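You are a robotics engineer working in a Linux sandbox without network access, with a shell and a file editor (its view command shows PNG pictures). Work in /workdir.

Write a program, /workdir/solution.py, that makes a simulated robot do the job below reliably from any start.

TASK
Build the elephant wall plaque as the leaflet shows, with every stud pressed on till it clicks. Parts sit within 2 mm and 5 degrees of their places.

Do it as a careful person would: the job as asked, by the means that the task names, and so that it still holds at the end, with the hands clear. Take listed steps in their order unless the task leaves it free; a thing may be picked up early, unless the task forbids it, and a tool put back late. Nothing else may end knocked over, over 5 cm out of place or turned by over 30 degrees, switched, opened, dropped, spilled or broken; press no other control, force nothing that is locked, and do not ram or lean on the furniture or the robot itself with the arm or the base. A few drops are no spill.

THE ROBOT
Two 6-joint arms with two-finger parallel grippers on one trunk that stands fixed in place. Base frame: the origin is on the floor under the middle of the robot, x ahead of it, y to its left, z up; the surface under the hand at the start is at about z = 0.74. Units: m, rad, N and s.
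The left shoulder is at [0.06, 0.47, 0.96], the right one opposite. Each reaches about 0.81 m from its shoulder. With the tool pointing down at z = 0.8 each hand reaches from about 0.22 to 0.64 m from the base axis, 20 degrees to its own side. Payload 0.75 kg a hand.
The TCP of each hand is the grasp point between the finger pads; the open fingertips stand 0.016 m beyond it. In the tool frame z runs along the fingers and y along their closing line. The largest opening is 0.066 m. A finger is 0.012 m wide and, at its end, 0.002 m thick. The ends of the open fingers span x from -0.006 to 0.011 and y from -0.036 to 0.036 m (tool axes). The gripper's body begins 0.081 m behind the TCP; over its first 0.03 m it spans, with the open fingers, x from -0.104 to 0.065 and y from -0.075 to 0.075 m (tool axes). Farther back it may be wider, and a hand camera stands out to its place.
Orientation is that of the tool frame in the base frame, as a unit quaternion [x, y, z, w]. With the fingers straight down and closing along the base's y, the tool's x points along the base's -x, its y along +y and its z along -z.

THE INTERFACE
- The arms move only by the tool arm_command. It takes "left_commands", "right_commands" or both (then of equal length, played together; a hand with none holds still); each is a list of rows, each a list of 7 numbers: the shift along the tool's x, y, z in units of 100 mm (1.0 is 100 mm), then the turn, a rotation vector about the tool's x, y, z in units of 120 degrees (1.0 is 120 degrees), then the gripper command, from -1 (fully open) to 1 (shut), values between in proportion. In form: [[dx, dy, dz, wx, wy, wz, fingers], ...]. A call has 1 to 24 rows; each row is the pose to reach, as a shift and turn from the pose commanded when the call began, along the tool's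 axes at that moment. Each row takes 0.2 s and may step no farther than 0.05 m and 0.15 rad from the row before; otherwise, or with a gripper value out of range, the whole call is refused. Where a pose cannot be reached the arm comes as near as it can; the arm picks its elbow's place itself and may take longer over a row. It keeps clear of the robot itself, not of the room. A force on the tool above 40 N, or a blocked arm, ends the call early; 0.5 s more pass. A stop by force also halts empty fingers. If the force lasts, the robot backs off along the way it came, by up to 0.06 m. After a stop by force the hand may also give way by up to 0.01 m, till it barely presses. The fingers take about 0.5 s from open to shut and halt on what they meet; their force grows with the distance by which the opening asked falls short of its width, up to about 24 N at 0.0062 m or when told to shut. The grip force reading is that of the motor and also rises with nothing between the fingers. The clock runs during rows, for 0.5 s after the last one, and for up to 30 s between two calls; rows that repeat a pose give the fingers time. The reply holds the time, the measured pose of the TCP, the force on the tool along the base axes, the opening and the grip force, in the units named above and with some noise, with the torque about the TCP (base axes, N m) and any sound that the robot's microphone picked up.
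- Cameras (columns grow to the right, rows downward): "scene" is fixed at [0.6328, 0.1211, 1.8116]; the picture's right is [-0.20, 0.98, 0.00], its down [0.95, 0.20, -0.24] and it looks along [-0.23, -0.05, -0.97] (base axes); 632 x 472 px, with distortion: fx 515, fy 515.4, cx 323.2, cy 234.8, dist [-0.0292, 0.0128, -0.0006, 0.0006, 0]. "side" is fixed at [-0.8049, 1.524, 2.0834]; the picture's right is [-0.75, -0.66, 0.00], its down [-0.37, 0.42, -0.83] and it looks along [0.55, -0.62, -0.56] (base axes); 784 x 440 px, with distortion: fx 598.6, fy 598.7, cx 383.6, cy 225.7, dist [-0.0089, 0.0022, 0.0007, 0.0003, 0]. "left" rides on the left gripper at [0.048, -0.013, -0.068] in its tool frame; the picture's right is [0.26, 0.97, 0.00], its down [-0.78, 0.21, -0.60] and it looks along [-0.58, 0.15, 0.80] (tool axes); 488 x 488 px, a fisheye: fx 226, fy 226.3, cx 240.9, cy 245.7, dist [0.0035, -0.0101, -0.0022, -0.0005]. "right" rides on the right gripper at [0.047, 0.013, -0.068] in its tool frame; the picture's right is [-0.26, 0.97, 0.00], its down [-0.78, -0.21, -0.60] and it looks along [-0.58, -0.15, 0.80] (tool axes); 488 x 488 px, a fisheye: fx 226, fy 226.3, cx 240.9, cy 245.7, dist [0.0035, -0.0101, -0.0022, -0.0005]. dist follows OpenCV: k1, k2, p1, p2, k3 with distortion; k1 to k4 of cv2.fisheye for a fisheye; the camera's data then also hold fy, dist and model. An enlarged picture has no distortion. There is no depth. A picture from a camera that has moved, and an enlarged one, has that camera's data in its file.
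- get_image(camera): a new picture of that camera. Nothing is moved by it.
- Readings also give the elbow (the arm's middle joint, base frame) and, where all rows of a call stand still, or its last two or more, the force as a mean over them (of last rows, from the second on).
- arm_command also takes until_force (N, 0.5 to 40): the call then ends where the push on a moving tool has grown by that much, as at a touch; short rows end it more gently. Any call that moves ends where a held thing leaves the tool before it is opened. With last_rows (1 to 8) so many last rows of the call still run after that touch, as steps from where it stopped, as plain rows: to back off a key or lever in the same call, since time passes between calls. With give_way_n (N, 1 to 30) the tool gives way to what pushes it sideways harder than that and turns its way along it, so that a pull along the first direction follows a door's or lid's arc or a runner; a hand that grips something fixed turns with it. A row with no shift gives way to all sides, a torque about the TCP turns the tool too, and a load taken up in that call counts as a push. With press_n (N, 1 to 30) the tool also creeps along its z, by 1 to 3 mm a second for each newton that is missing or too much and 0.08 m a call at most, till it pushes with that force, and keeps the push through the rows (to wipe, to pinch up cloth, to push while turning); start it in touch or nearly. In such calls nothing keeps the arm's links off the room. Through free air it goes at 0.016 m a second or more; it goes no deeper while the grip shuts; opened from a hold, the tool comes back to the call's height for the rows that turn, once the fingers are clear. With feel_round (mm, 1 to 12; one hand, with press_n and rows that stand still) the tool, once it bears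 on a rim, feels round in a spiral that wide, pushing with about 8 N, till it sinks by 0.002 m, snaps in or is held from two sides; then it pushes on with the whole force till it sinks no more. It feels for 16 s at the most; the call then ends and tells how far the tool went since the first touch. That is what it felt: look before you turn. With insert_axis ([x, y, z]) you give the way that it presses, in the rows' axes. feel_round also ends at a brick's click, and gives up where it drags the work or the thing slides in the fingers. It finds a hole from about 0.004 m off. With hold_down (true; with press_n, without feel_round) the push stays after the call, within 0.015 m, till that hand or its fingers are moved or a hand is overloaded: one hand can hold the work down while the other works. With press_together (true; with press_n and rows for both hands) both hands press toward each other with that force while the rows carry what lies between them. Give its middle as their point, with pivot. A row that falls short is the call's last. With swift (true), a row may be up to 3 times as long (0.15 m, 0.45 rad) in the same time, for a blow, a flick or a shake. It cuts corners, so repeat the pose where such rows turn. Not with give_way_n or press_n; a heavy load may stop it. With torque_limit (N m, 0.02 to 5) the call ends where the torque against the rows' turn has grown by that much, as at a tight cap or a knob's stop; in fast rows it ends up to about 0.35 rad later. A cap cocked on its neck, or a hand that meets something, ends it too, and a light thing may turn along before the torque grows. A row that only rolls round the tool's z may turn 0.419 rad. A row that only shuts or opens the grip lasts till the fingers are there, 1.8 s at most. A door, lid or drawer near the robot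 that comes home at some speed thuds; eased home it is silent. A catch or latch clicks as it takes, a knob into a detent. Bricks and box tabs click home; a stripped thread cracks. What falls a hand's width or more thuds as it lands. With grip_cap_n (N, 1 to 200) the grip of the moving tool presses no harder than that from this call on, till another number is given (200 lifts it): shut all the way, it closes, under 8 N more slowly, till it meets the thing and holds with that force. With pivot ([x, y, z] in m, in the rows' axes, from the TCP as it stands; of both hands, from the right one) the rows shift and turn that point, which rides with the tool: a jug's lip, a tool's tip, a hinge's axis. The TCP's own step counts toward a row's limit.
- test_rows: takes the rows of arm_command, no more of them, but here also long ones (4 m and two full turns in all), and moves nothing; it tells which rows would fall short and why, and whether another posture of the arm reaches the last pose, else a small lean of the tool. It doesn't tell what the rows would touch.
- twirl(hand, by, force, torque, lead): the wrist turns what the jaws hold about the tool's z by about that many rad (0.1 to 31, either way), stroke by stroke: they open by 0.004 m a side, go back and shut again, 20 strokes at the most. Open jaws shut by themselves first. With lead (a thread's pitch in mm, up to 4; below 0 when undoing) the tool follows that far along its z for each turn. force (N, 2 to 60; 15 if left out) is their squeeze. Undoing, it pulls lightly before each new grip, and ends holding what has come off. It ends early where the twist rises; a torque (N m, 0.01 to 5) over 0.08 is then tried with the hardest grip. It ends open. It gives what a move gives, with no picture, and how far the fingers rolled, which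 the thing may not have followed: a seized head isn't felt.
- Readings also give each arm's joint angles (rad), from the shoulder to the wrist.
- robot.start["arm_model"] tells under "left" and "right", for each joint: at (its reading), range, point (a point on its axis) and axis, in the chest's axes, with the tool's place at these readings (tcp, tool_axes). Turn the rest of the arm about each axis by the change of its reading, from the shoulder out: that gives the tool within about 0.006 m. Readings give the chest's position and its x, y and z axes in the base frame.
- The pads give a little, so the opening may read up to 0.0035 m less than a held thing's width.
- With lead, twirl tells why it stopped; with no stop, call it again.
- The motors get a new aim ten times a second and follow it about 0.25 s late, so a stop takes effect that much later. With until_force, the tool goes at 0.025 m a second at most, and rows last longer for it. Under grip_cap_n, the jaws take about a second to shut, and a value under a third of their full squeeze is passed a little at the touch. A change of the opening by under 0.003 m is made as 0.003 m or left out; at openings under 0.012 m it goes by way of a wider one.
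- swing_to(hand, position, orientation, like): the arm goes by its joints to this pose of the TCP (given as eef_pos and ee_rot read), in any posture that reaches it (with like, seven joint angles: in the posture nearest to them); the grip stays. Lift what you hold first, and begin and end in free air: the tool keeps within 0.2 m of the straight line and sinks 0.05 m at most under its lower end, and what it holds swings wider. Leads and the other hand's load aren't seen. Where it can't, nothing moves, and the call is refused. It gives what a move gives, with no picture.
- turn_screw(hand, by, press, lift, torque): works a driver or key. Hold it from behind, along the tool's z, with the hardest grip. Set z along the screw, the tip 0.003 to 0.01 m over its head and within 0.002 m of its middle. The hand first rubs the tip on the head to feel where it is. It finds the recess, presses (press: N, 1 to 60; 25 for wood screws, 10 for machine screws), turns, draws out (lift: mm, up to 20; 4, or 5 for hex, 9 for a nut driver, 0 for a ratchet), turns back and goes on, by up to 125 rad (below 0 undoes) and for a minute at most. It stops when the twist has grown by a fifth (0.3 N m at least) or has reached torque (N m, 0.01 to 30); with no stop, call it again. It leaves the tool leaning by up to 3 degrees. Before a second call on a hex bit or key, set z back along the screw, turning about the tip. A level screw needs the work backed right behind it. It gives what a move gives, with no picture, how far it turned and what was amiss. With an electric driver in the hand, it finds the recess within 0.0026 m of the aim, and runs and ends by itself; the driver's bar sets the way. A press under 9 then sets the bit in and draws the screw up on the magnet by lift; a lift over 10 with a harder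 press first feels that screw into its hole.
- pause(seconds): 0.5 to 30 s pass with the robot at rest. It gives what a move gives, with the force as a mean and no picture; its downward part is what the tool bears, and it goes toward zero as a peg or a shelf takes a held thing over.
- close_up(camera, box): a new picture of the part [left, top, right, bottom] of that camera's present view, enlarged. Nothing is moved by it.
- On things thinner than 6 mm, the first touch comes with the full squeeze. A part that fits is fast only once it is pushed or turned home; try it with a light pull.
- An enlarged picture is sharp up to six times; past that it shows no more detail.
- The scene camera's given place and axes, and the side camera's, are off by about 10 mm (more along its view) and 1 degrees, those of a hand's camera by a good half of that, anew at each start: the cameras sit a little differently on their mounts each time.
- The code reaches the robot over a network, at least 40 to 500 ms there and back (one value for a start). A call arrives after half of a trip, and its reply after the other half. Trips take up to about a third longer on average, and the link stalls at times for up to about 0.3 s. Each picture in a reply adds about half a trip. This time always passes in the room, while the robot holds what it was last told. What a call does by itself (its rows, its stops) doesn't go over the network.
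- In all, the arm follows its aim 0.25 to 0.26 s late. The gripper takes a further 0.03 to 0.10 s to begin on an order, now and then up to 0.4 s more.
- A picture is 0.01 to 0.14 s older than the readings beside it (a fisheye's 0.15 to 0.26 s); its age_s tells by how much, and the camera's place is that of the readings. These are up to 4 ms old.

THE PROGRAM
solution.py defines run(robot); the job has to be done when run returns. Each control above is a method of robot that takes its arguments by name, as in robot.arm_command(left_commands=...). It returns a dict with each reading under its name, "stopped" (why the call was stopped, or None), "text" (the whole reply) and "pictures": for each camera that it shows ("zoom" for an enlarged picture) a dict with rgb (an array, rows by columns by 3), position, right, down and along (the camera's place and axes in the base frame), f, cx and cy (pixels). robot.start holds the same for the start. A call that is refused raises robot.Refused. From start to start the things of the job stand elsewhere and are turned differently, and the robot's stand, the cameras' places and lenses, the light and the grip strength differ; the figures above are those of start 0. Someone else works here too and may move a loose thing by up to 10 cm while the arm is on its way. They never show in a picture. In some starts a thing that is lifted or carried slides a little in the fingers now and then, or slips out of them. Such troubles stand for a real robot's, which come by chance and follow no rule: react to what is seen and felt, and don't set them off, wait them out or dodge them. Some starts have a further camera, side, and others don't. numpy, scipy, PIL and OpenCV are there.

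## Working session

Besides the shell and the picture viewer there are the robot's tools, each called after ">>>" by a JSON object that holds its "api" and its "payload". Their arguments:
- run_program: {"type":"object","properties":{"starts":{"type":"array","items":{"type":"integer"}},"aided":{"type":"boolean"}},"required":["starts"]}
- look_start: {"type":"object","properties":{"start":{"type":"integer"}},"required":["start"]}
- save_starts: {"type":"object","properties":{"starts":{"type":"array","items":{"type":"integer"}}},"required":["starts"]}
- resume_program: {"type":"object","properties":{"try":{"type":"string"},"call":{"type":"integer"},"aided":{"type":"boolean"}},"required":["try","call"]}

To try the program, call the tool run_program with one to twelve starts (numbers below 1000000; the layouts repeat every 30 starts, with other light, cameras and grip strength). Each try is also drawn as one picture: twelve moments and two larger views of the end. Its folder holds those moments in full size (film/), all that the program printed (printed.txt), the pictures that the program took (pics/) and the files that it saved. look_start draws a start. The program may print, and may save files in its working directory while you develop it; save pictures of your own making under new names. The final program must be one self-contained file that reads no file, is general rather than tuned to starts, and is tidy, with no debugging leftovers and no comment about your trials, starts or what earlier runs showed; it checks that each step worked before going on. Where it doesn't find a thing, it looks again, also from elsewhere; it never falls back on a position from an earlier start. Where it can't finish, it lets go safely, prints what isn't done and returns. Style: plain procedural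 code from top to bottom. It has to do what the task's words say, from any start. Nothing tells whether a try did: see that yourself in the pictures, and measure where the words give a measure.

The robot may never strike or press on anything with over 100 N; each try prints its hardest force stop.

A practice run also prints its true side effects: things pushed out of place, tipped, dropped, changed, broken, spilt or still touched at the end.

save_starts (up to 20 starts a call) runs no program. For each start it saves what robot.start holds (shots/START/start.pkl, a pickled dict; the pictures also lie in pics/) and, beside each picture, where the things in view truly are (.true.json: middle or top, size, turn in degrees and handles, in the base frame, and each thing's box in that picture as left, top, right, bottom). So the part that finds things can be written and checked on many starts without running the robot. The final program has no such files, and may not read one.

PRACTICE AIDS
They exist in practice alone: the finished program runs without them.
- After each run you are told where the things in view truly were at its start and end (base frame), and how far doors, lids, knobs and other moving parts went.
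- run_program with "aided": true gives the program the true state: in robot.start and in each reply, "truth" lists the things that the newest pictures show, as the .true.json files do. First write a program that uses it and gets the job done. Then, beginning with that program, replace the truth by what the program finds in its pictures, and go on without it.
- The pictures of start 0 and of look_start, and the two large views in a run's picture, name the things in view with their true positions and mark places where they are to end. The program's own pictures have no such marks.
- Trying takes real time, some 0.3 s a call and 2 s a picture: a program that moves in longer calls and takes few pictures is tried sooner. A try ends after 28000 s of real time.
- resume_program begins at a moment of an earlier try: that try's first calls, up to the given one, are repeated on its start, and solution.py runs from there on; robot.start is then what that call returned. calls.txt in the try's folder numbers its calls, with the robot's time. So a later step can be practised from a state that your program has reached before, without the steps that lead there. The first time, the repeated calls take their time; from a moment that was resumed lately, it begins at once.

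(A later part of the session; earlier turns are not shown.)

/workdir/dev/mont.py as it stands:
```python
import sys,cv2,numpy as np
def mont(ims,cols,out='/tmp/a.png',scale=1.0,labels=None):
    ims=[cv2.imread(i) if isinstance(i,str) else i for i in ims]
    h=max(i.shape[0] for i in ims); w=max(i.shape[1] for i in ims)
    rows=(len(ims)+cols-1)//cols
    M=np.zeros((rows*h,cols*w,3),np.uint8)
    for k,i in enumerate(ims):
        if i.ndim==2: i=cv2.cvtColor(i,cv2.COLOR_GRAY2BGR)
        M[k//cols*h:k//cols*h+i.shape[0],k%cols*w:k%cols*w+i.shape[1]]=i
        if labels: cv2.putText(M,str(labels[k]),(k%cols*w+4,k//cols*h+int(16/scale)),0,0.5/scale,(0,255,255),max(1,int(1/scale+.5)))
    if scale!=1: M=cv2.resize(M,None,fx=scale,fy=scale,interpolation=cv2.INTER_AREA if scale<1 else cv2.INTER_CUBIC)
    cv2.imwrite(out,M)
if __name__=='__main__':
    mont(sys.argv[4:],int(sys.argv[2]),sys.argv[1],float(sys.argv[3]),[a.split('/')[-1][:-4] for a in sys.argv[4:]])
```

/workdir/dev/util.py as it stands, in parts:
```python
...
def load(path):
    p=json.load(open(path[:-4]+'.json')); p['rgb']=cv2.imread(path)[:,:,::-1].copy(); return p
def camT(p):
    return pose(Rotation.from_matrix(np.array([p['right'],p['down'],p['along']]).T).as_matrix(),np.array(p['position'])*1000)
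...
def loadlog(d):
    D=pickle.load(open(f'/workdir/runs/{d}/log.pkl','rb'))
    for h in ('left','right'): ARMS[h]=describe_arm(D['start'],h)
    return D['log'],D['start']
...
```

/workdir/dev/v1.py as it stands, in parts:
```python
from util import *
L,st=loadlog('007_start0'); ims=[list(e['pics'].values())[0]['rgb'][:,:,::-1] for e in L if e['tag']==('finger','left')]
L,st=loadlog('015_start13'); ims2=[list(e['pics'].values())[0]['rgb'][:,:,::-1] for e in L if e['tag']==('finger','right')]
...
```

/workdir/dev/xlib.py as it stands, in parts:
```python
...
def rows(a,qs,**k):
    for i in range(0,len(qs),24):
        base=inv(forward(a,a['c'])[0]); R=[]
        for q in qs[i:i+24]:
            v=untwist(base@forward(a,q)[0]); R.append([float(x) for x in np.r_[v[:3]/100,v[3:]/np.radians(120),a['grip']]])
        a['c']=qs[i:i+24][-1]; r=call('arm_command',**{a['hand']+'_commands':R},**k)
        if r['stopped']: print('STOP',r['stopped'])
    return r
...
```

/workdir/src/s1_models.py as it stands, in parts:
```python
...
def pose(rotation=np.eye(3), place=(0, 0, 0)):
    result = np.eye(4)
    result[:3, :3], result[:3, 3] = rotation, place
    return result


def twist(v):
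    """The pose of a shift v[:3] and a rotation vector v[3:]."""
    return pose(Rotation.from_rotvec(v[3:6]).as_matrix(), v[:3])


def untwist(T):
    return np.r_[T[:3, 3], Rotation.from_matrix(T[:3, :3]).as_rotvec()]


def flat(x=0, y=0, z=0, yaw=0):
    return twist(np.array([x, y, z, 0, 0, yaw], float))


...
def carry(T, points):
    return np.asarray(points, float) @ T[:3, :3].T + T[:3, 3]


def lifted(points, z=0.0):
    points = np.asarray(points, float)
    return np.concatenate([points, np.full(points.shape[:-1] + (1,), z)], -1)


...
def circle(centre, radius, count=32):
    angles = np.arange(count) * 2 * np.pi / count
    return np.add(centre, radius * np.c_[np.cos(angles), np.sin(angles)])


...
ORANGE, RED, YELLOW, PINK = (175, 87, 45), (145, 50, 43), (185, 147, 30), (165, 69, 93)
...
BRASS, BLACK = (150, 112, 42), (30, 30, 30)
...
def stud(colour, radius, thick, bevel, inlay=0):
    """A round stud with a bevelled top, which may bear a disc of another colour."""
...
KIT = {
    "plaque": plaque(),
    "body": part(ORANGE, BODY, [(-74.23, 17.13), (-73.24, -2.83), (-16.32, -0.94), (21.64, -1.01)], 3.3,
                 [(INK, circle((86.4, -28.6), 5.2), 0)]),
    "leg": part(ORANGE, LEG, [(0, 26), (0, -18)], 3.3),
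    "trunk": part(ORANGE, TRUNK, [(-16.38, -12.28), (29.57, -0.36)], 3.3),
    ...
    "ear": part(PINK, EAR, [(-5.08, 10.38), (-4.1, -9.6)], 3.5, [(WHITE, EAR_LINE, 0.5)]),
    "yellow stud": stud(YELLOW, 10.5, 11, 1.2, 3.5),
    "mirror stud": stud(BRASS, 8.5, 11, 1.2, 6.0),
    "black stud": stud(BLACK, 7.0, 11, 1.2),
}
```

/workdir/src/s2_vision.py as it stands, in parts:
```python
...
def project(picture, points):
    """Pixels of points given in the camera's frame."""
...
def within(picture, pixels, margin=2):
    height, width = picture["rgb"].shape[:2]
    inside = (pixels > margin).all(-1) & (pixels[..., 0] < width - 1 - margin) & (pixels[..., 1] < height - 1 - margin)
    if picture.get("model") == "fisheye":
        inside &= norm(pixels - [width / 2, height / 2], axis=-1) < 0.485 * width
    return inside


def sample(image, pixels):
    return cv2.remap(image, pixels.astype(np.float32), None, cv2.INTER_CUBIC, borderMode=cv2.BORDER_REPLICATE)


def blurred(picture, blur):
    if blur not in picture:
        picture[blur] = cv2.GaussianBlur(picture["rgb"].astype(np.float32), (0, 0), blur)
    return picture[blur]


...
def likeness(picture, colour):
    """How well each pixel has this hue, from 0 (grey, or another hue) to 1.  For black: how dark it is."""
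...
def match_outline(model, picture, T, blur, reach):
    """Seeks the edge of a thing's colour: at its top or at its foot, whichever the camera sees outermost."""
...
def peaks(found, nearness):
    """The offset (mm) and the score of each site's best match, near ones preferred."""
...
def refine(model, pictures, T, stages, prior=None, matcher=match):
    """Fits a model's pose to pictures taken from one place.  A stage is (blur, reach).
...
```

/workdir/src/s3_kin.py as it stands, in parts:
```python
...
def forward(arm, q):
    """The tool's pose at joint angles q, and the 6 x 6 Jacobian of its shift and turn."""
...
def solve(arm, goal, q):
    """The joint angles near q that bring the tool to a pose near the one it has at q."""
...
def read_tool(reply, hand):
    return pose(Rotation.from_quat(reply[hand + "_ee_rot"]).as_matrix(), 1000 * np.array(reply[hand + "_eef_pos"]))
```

View /tmp/a.png

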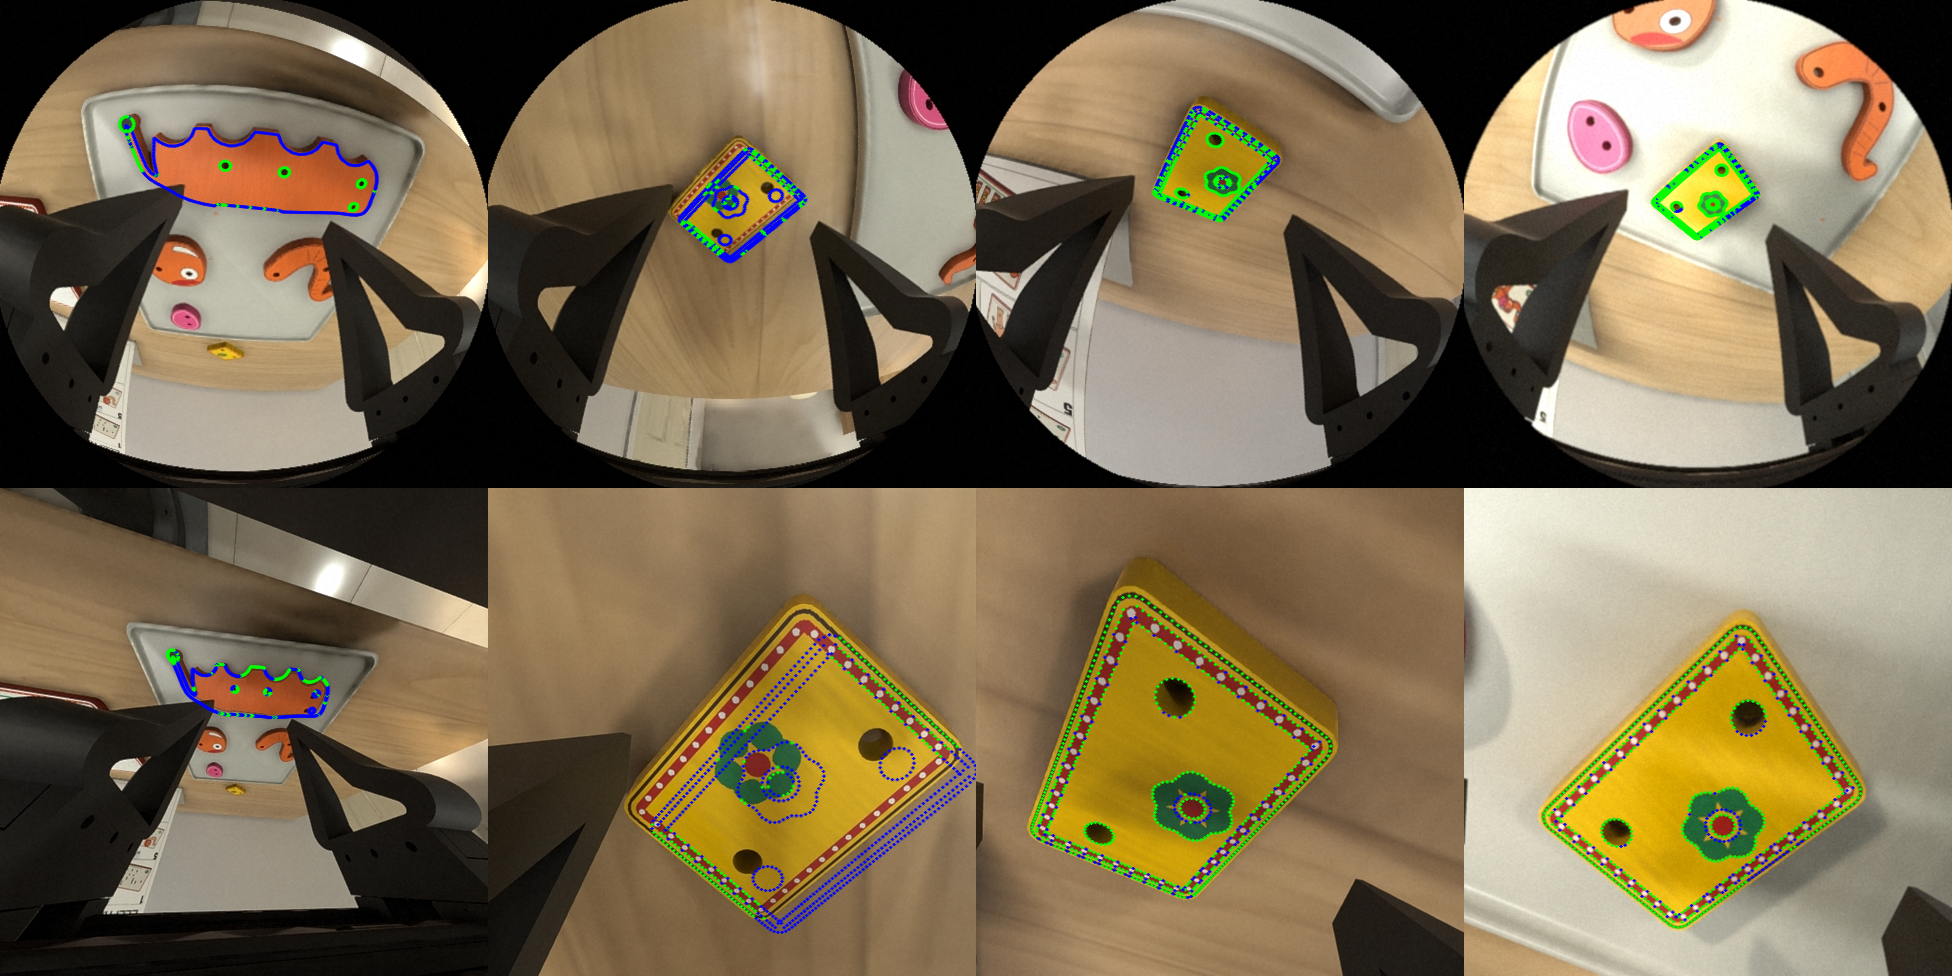

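```bash
cd /workdir/dev; cat > c3.py <<'E'
from util import *
D=pickle.load(open('k5.pkl','rb'))
views={k:[] for k in ('yellow stud','mirror stud','black stud')}; ims=[]
for s in (0,13,17):
    h='right'; x,M,W,a=D[s,h]; L,st=loadlog(f'015_start{s}')
    B=W@inv(W@twist(x[12:18]))
    E=[e for e in L if e['tag'] and e['tag'][:2]==('part',h) and 'stud' in e['tag'][2]]
    for e1,e2 in zip(E[::2],E[1::2]):
        p,z=e1['pics'][h],e2['pics']['zoom']; q=solve(a,camT(p)@inv(M),e1[h]['q']); C=B@forward(a,q+x[:6])[0]@M@twist(x[6:12])@inv(camT(p))@camT(z)
        c=C[:2,3]; g=np.stack(np.meshgrid(np.arange(-120,120)+c[0],np.arange(-120,120)+c[1]),-1); uv=project(z,carry(inv(C),lifted(g,753))); ok=within(z,uv)
        for k in views:
            m=KIT[k]; like=sample(likeness(z,m['colour']),uv)*ok; r=m['radius']; d=norm(np.stack(np.meshgrid(*[np.arange(-16,17)]*2),-1),axis=-1)
            ins=(d<r)&(d>m['inlay']); out=(d>r+2)&(d<r+5); K=ins/ins.sum()-out/out.sum()
            sc=cv2.filter2D(like,-1,K); pk=np.argwhere((sc==cv2.dilate(sc,np.ones((15,15))))&(sc>.4))
            for i,j in pk:
                T0=inv(C)@flat(*g[i,j],756); pr=(T0,(5,5,.01,1e-4,1e-4,1e-4))
                f=refine(m,[z],T0,[(6,8),(4,6),(2,6),(2,4)],pr,match_outline)
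                if f['share']>.45: views[k].append((z,f['T'],f['share'],s))
pickle.dump(views,open('studs.pkl','wb'))
for k,V in views.items():
    print(k,len(V),np.round([v[2] for v in V],2))
    row=[]
    for z,T,sh,s in sorted(V,key=lambda v:v[1][2,3])[::max(1,len(V)//8)][:8]:
        c=project(z,carry(T,[0,0,-5])); R=z['f']*19/T[2,3]; A=np.array([[100/R,0,100-c[0]*100/R],[0,100/R,100-c[1]*100/R]])
        im=cv2.warpAffine(z['rgb'][:,:,::-1],A,(200,200),flags=cv2.INTER_CUBIC)
        f=match_outline(KIT[k],z,T,2,4); eye,rims,normals=inv(T)[:3,3],KIT[k]['rims'],KIT[k]['outward']; seen=(rims-eye)*eye[2]/(eye[2]-rims[...,2:]); sites=rims[(seen*normals).sum(-1).argmax(0),np.arange(len(normals))]
        for u in project(z,carry(T,sites)): cv2.circle(im,tuple(np.round(A@np.r_[u,1]).astype(int)),1,(255,0,0),-1)
        row.append(im)
    ims.append(np.hstack(row+[np.zeros((200,200,3),np.uint8)]*(8-len(row))))
cv2.imwrite('/tmp/a.png',np.vstack(ims))
E
python c3.py
```

```text
yellow stud 45 [0.51 0.66 0.62 0.56 0.73 0.62 0.67 0.6  0.62 0.56 0.54 0.52 0.53 0.7  0.76 0.65 0.7  0.85 0.71 0.72 1.   0.94 0.9  0.75 0.64 0.85 0.85 0.91 0.92 0.97 0.71 0.9  0.96
 0.81 0.9  0.85 0.78 0.73 0.71 0.94 0.7  0.9  0.84 0.8  0.55]
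mirror stud 60 [0.71 0.49 0.77 0.54 0.46 0.58 0.58 0.59 0.71 0.74 0.74 0.46 0.59 0.47 0.75 0.46 0.69 0.76 0.58 0.61 0.77 0.77 0.8  0.55 0.54 0.77 0.69 0.64 0.64 0.77 0.71 0.64 0.84
 0.77 0.83 0.72 0.59 0.85 0.79 1.   0.65 0.52 0.66 0.76 0.76 0.51 0.73 0.78 0.51 0.72 0.55 0.81 0.72 0.56 0.71 0.5  0.75 0.6  0.78 0.8 ]
black stud 22 [0.6  0.6  0.62 0.48 0.75 0.62 0.62 0.56 0.87 0.91 0.69 0.54 0.83 0.52 0.71 0.65 0.65 0.54 0.5  0.46 0.46 0.75]
```

View /tmp/a.png

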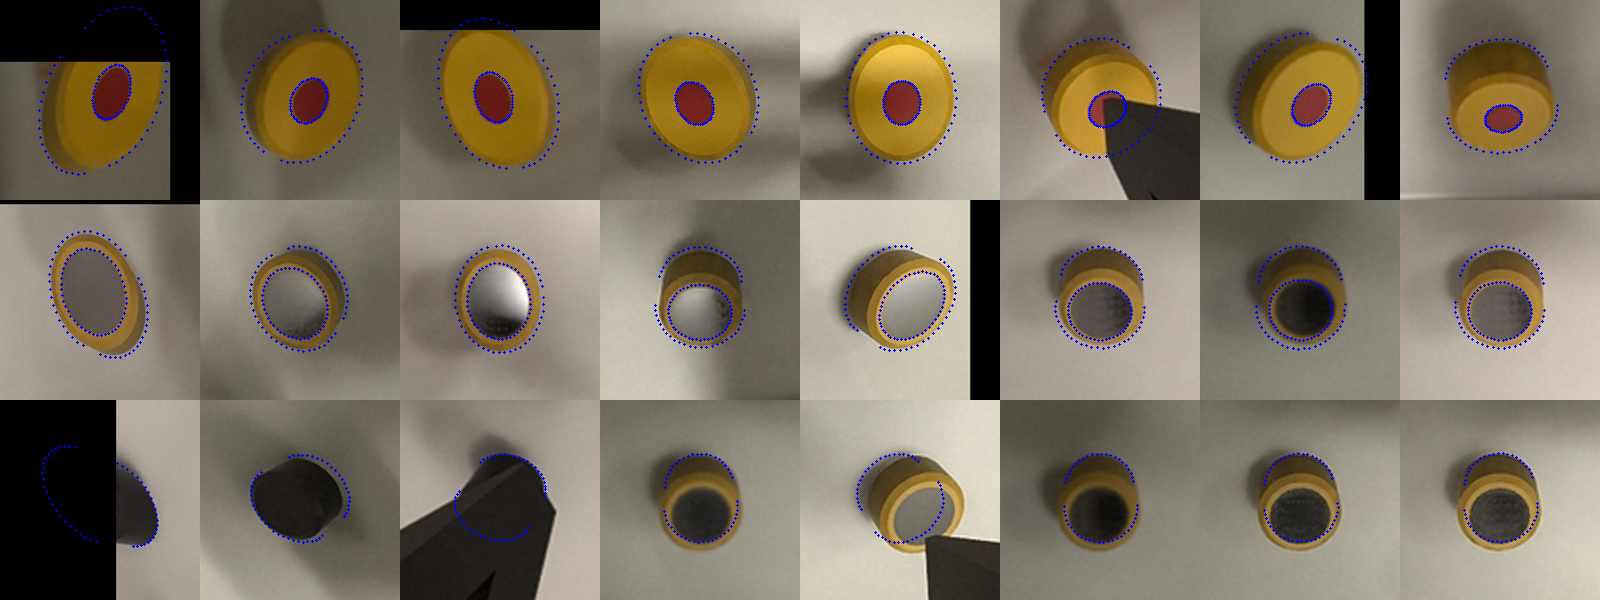

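```bash
cd /workdir/dev; cat > c4.py <<'E'
from util import *
V=pickle.load(open('studs.pkl','rb'))
for k,col,p0 in (('yellow stud',YELLOW,[10,11,1.2,3.5]),('mirror stud',BRASS,[8,11,1.2,5.8]),('black stud',BLACK,[6.5,11,1.2,0])):
  vs=[v for v in V[k] if v[1][2,3]<150]
  if k=='black stud': vs=[v for v in vs if np.ptp(np.median(sample(blurred(v[0],.5),project(v[0],carry(v[1],lifted(circle((0,0),6),-1)))[None])[0],0))<12]
  for it in range(5):
    m=stud(col,*p0); obs=[]
    for z,T,_,s in vs:
        f=refine(m,[z],T,[(4,6),(2,6),(2,4)],(T,(5,5,.01,1e-4,1e-4,1e-4)),match_outline)
        if f['share']<.6: continue
        T=f['T']; g=match_outline(m,z,T,1.5,6); off,sc=peaks(g,.02); eye=inv(T)[:3,3]; rims,n=m['rims'],m['outward']; seen=(rims-eye)*eye[2]/(eye[2]-rims[...,2:]); w=(seen*n).sum(-1).argmax(0)
        u=g['use']; ok=sc>.75; u=u[ok]; obs.append((eye,u,rims[w[u],u]+off[ok,None]*n[u],n[u]))
    def res(x):
        m=stud(col,*x[:4]); R=[]
        for i,(eye,u,pts,n) in enumerate(obs):
            rims=m['rims'][:,u]+np.r_[x[4+2*i:6+2*i],0]; seen=(rims-eye)*eye[2]/(eye[2]-rims[...,2:]); P=(pts-eye)*eye[2]/(eye[2]-pts[:,2:])
            R.append((seen*n).sum(-1).max(0)-(P*n).sum(1))
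        return np.r_[np.concatenate(R),.05*(x[:4]-p0)]
    r=least_squares(res,np.r_[p0,np.zeros(2*len(obs))],loss='cauchy',f_scale=.15); p0=r.x[:4].copy()
    if k=='black stud': p0[3]=0
  print(k,len(obs),p0,np.median(np.abs(r.fun)))
E
python c4.py
```

```text
yellow stud 42 [10.044 10.421  1.406  3.336] 0.0688941085500332
mirror stud 58 [ 7.877 10.652  0.902  5.747] 0.0815703768557654
black stud 3 [ 6.578 10.889  1.742  0.   ] 0.06782555912311494
```

```bash
cd /workdir; sed -i 's/stud(YELLOW, 10.5, 11, 1.2, 3.5)/stud(YELLOW, 10.0, 10.6, 1.3, 3.35)/; s/stud(BRASS, 8.5, 11, 1.2, 6.0)/stud(BRASS, 7.9, 10.6, 1.0, 5.75)/; s/stud(BLACK, 7.0, 11, 1.2)/stud(BLACK, 6.5, 10.6, 1.5)/' src/s1_models.py; cd dev; cat > f1.py <<'E'
from util import *
D=pickle.load(open('k5.pkl','rb')); rows=[]
for s,h in ((0,'left'),(13,'left'),(0,'right')):
    x,M,W,a=D[s,h]; L,st=loadlog({'left':'007','right':'015'}[h]+f'_start{s}'); ims=[]
    idx=[k for k,e in enumerate(L) if e['tag']==('finger',h)]
    for j in (0,1,4,8):
        e=L[idx[j]]; z=e['pics']['zoom']; r=[l['reply'] for l in L[:idx[j]] if l['name']=='arm_command'][-1]; w=r[h+'_gripper_width']*500
        Ctold=read_tool(r,h)@M; Z=inv(Ctold)@camT(z); Z[:3,3]=0; C=M@twist(x[6:12])@Z
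        im=z['rgb'][:,:,::-1].copy(); im=np.clip(im*1.5,0,255).astype(np.uint8)
        for sg in (1,-1):
            P=np.array([[6,sg*w,16],[-6,sg*w,16],[-6,sg*(w+2),16],[6,sg*(w+2),16],[6,sg*w,16],[6,sg*w,0],[-6,sg*w,0],[-6,sg*w,16]])
            cv2.polylines(im,[np.round(project(z,carry(inv(C),P))*16).astype(np.int32)],False,(0,255,0),1,cv2.LINE_AA,4)
        ims.append(im); print(w,end=' ')
    rows.append(np.hstack(ims))
cv2.imwrite('/tmp/a.png',np.vstack(rows))
E
python f1.py
```

```text
33.050000000000004 33.050000000000004 16.45 0.0 33.0 33.0 16.5 0.0 33.050000000000004 33.050000000000004 16.45 0.0 
```

View /tmp/a.png

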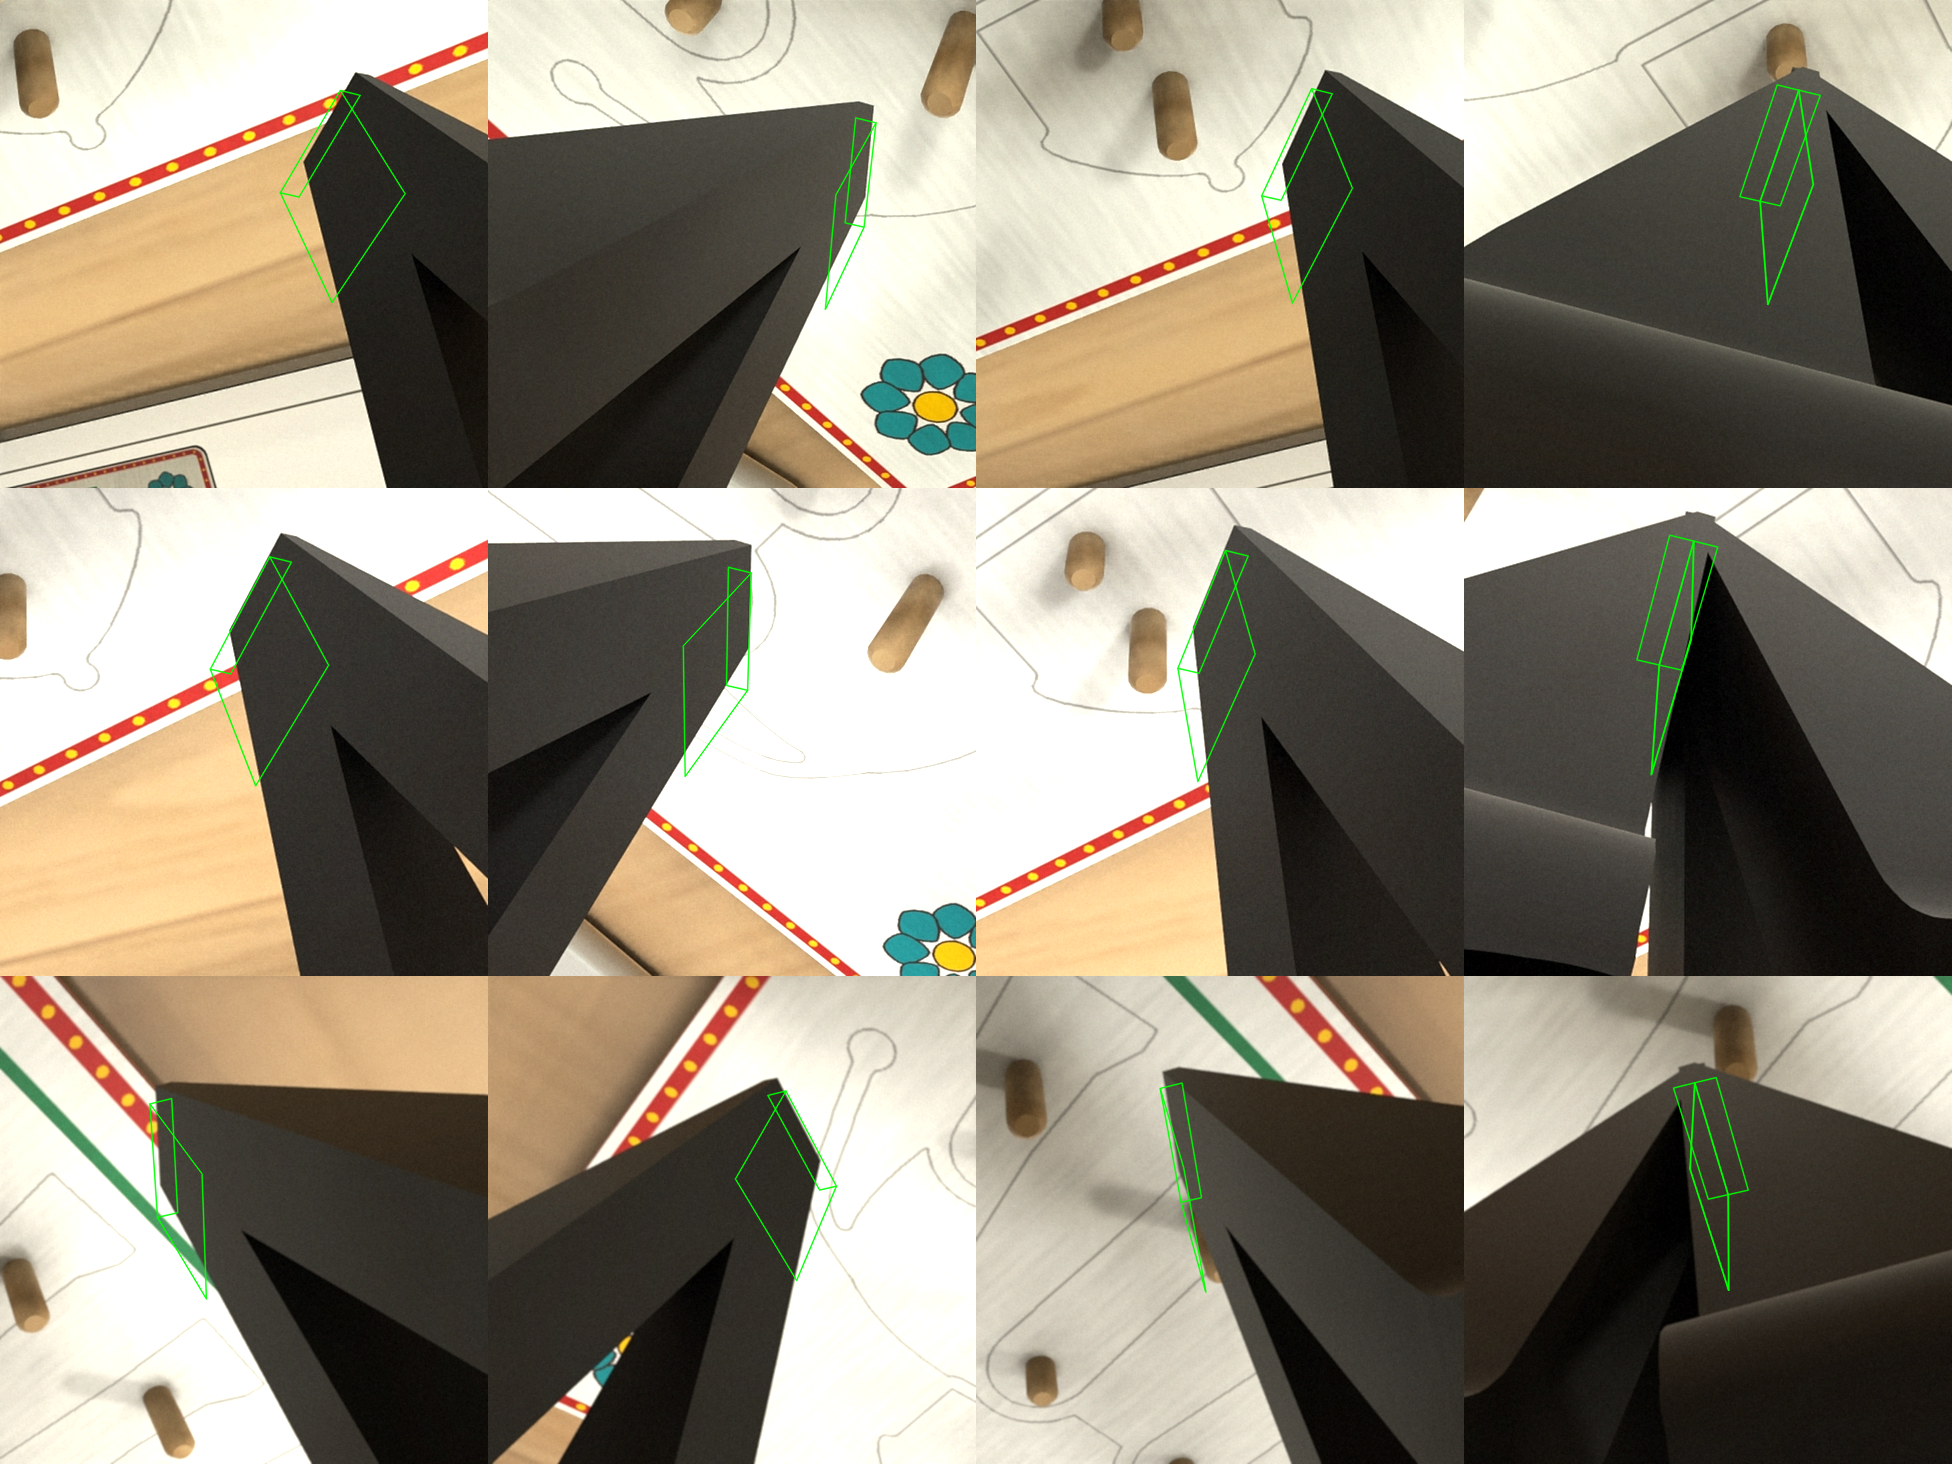

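```bash
cd /workdir/dev; cat > f2.py <<'E'
from util import *
D=pickle.load(open('k5.pkl','rb'))
def tips(w):
    xs=np.linspace(-1,6.5,12); s=np.array([[x,sg*w,0] for sg in (1,-1) for x in xs]); return {'colour':BLACK,'rims':s[None],'outward':-np.sign(s)*[0,1,0]}
F=pose(np.diag([1.,-1,-1]),(0,0,16))
for (s,h),(x,M,W,a) in D.items():
    L,st=loadlog({'left':'007','right':'015'}[h]+f'_start{s}'); C=M@twist(x[6:12]); T0=inv(C)@F; pr=(T0,(.01,3,3,1e-4,1e-4,1e-4))
    pics=[e['pics'][h] for e in L if e['tag']==('cal',h)]
    f=refine(tips(33.05),pics,T0,[(2,6),(1.4,4),(1.4,3)],pr,match_outline)
    each=[untwist(inv(T0)@refine(tips(33.05),[p],f['T'],[(1.4,3)],pr,match_outline)['T'])[2] for p in pics]
    idx=[k for k,e in enumerate(L) if e['tag']==('finger',h)][:2]; zs=[]
    for k in idx:
        z=L[k]['pics']['zoom']; r=[l['reply'] for l in L[:k] if l['name']=='arm_command'][-1]; Z=inv(read_tool(r,h)@M)@camT(z); Z[:3,3]=0; z['Z']=Z; zs.append(z)
    def mz(model,p,T,b,r): return match_outline(model,p,inv(p['Z'])@T,b,r)
    g=refine(tips(33.05),zs,T0,[(6,8),(3,6),(2,4)],pr,mz)
    print(s,h,'fish',untwist(inv(T0)@f['T'])[1:3],'%.2f'%f['share'],'sd each %.2f'%np.std(each),'zoom',untwist(inv(T0)@g['T'])[1:3],'%.2f'%g['share'])
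E
python f2.py
```

```text
0 left fish [0.174 1.131] 0.97 sd each 0.13 zoom [0.144 0.922] 1.00
0 right fish [-0.437  1.397] 0.95 sd each 0.20 zoom [-0.301  1.014] 1.00
13 left fish [-0.021  0.026] 0.99 sd each 0.14 zoom [ 0.031 -0.303] 1.00
13 right fish [-0.24  -0.689] 0.91 sd each 0.11 zoom [-0.206 -0.96 ] 0.96
17 left fish [-0.258 -0.795] 0.98 sd each 0.14 zoom [-0.496 -1.301] 1.00
17 right fish [ 0.201 -0.466] 0.96 sd each 0.16 zoom [ 0.252 -0.858] 0.96
```

```bash
cd /workdir/dev; cat > f3.py <<'E'
from util import *
D=pickle.load(open('k5.pkl','rb'))
s,h=0,'left'; x,M,W,a=D[s,h]; L,st=loadlog('007_start0'); idx=[k for k,e in enumerate(L) if e['tag']==('finger',h)]
# carve: silhouettes of the near side at all openings, in the finger's own frame
X,Y=np.meshgrid(np.arange(-25,30,.1),np.arange(-2,25,.1)); ims=[]
for d in (2,5,8,12,20,30):
    solid=np.ones(X.shape,bool)
    for k in idx:
        z=L[k]['pics']['zoom']; r=[l['reply'] for l in L[:k] if l['name']=='arm_command'][-1]; w=r[h+'_gripper_width']*500
        Z=inv(read_tool(r,h)@M)@camT(z); Z[:3,3]=0; C=pose(np.eye(3),(0,.15,.9))@M@twist(x[6:12])@Z
        for sg in (1,-1):
            uv=project(z,carry(inv(C),np.stack([X,sg*(w+Y),16-d+0*X],-1))); ok=within(z,uv); c=sample(blurred(z,.6),uv)
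            solid&=~(ok&(c.max(-1)>95))
    im=np.where(solid,60,255).astype(np.uint8)[...,None].repeat(3,2)
    for v in range(-25,30,5): im[:,int((v+25)*10)]=(0,0,255) if v==0 else (200,200,0)
    for v in range(0,25,5): im[int((v+2)*10)]=(0,0,255) if v==0 else (200,200,0)
    cv2.putText(im,'d=%d'%d,(5,260),0,.8,(0,0,255),2); ims.append(im)
cv2.imwrite('/tmp/a.png',np.vstack([np.hstack(ims[:3]),np.hstack(ims[3:])]))
E
python f3.py; python - <<'E'
import cv2
im=cv2.imread('/workdir/shots/0/pics/000_side.png'); print(im.shape)
cv2.imwrite('/tmp/b.png',cv2.resize(im[60:330,200:620],None,fx=3,fy=3,interpolation=cv2.INTER_CUBIC))
E
```

```text
(440, 784, 3)
```

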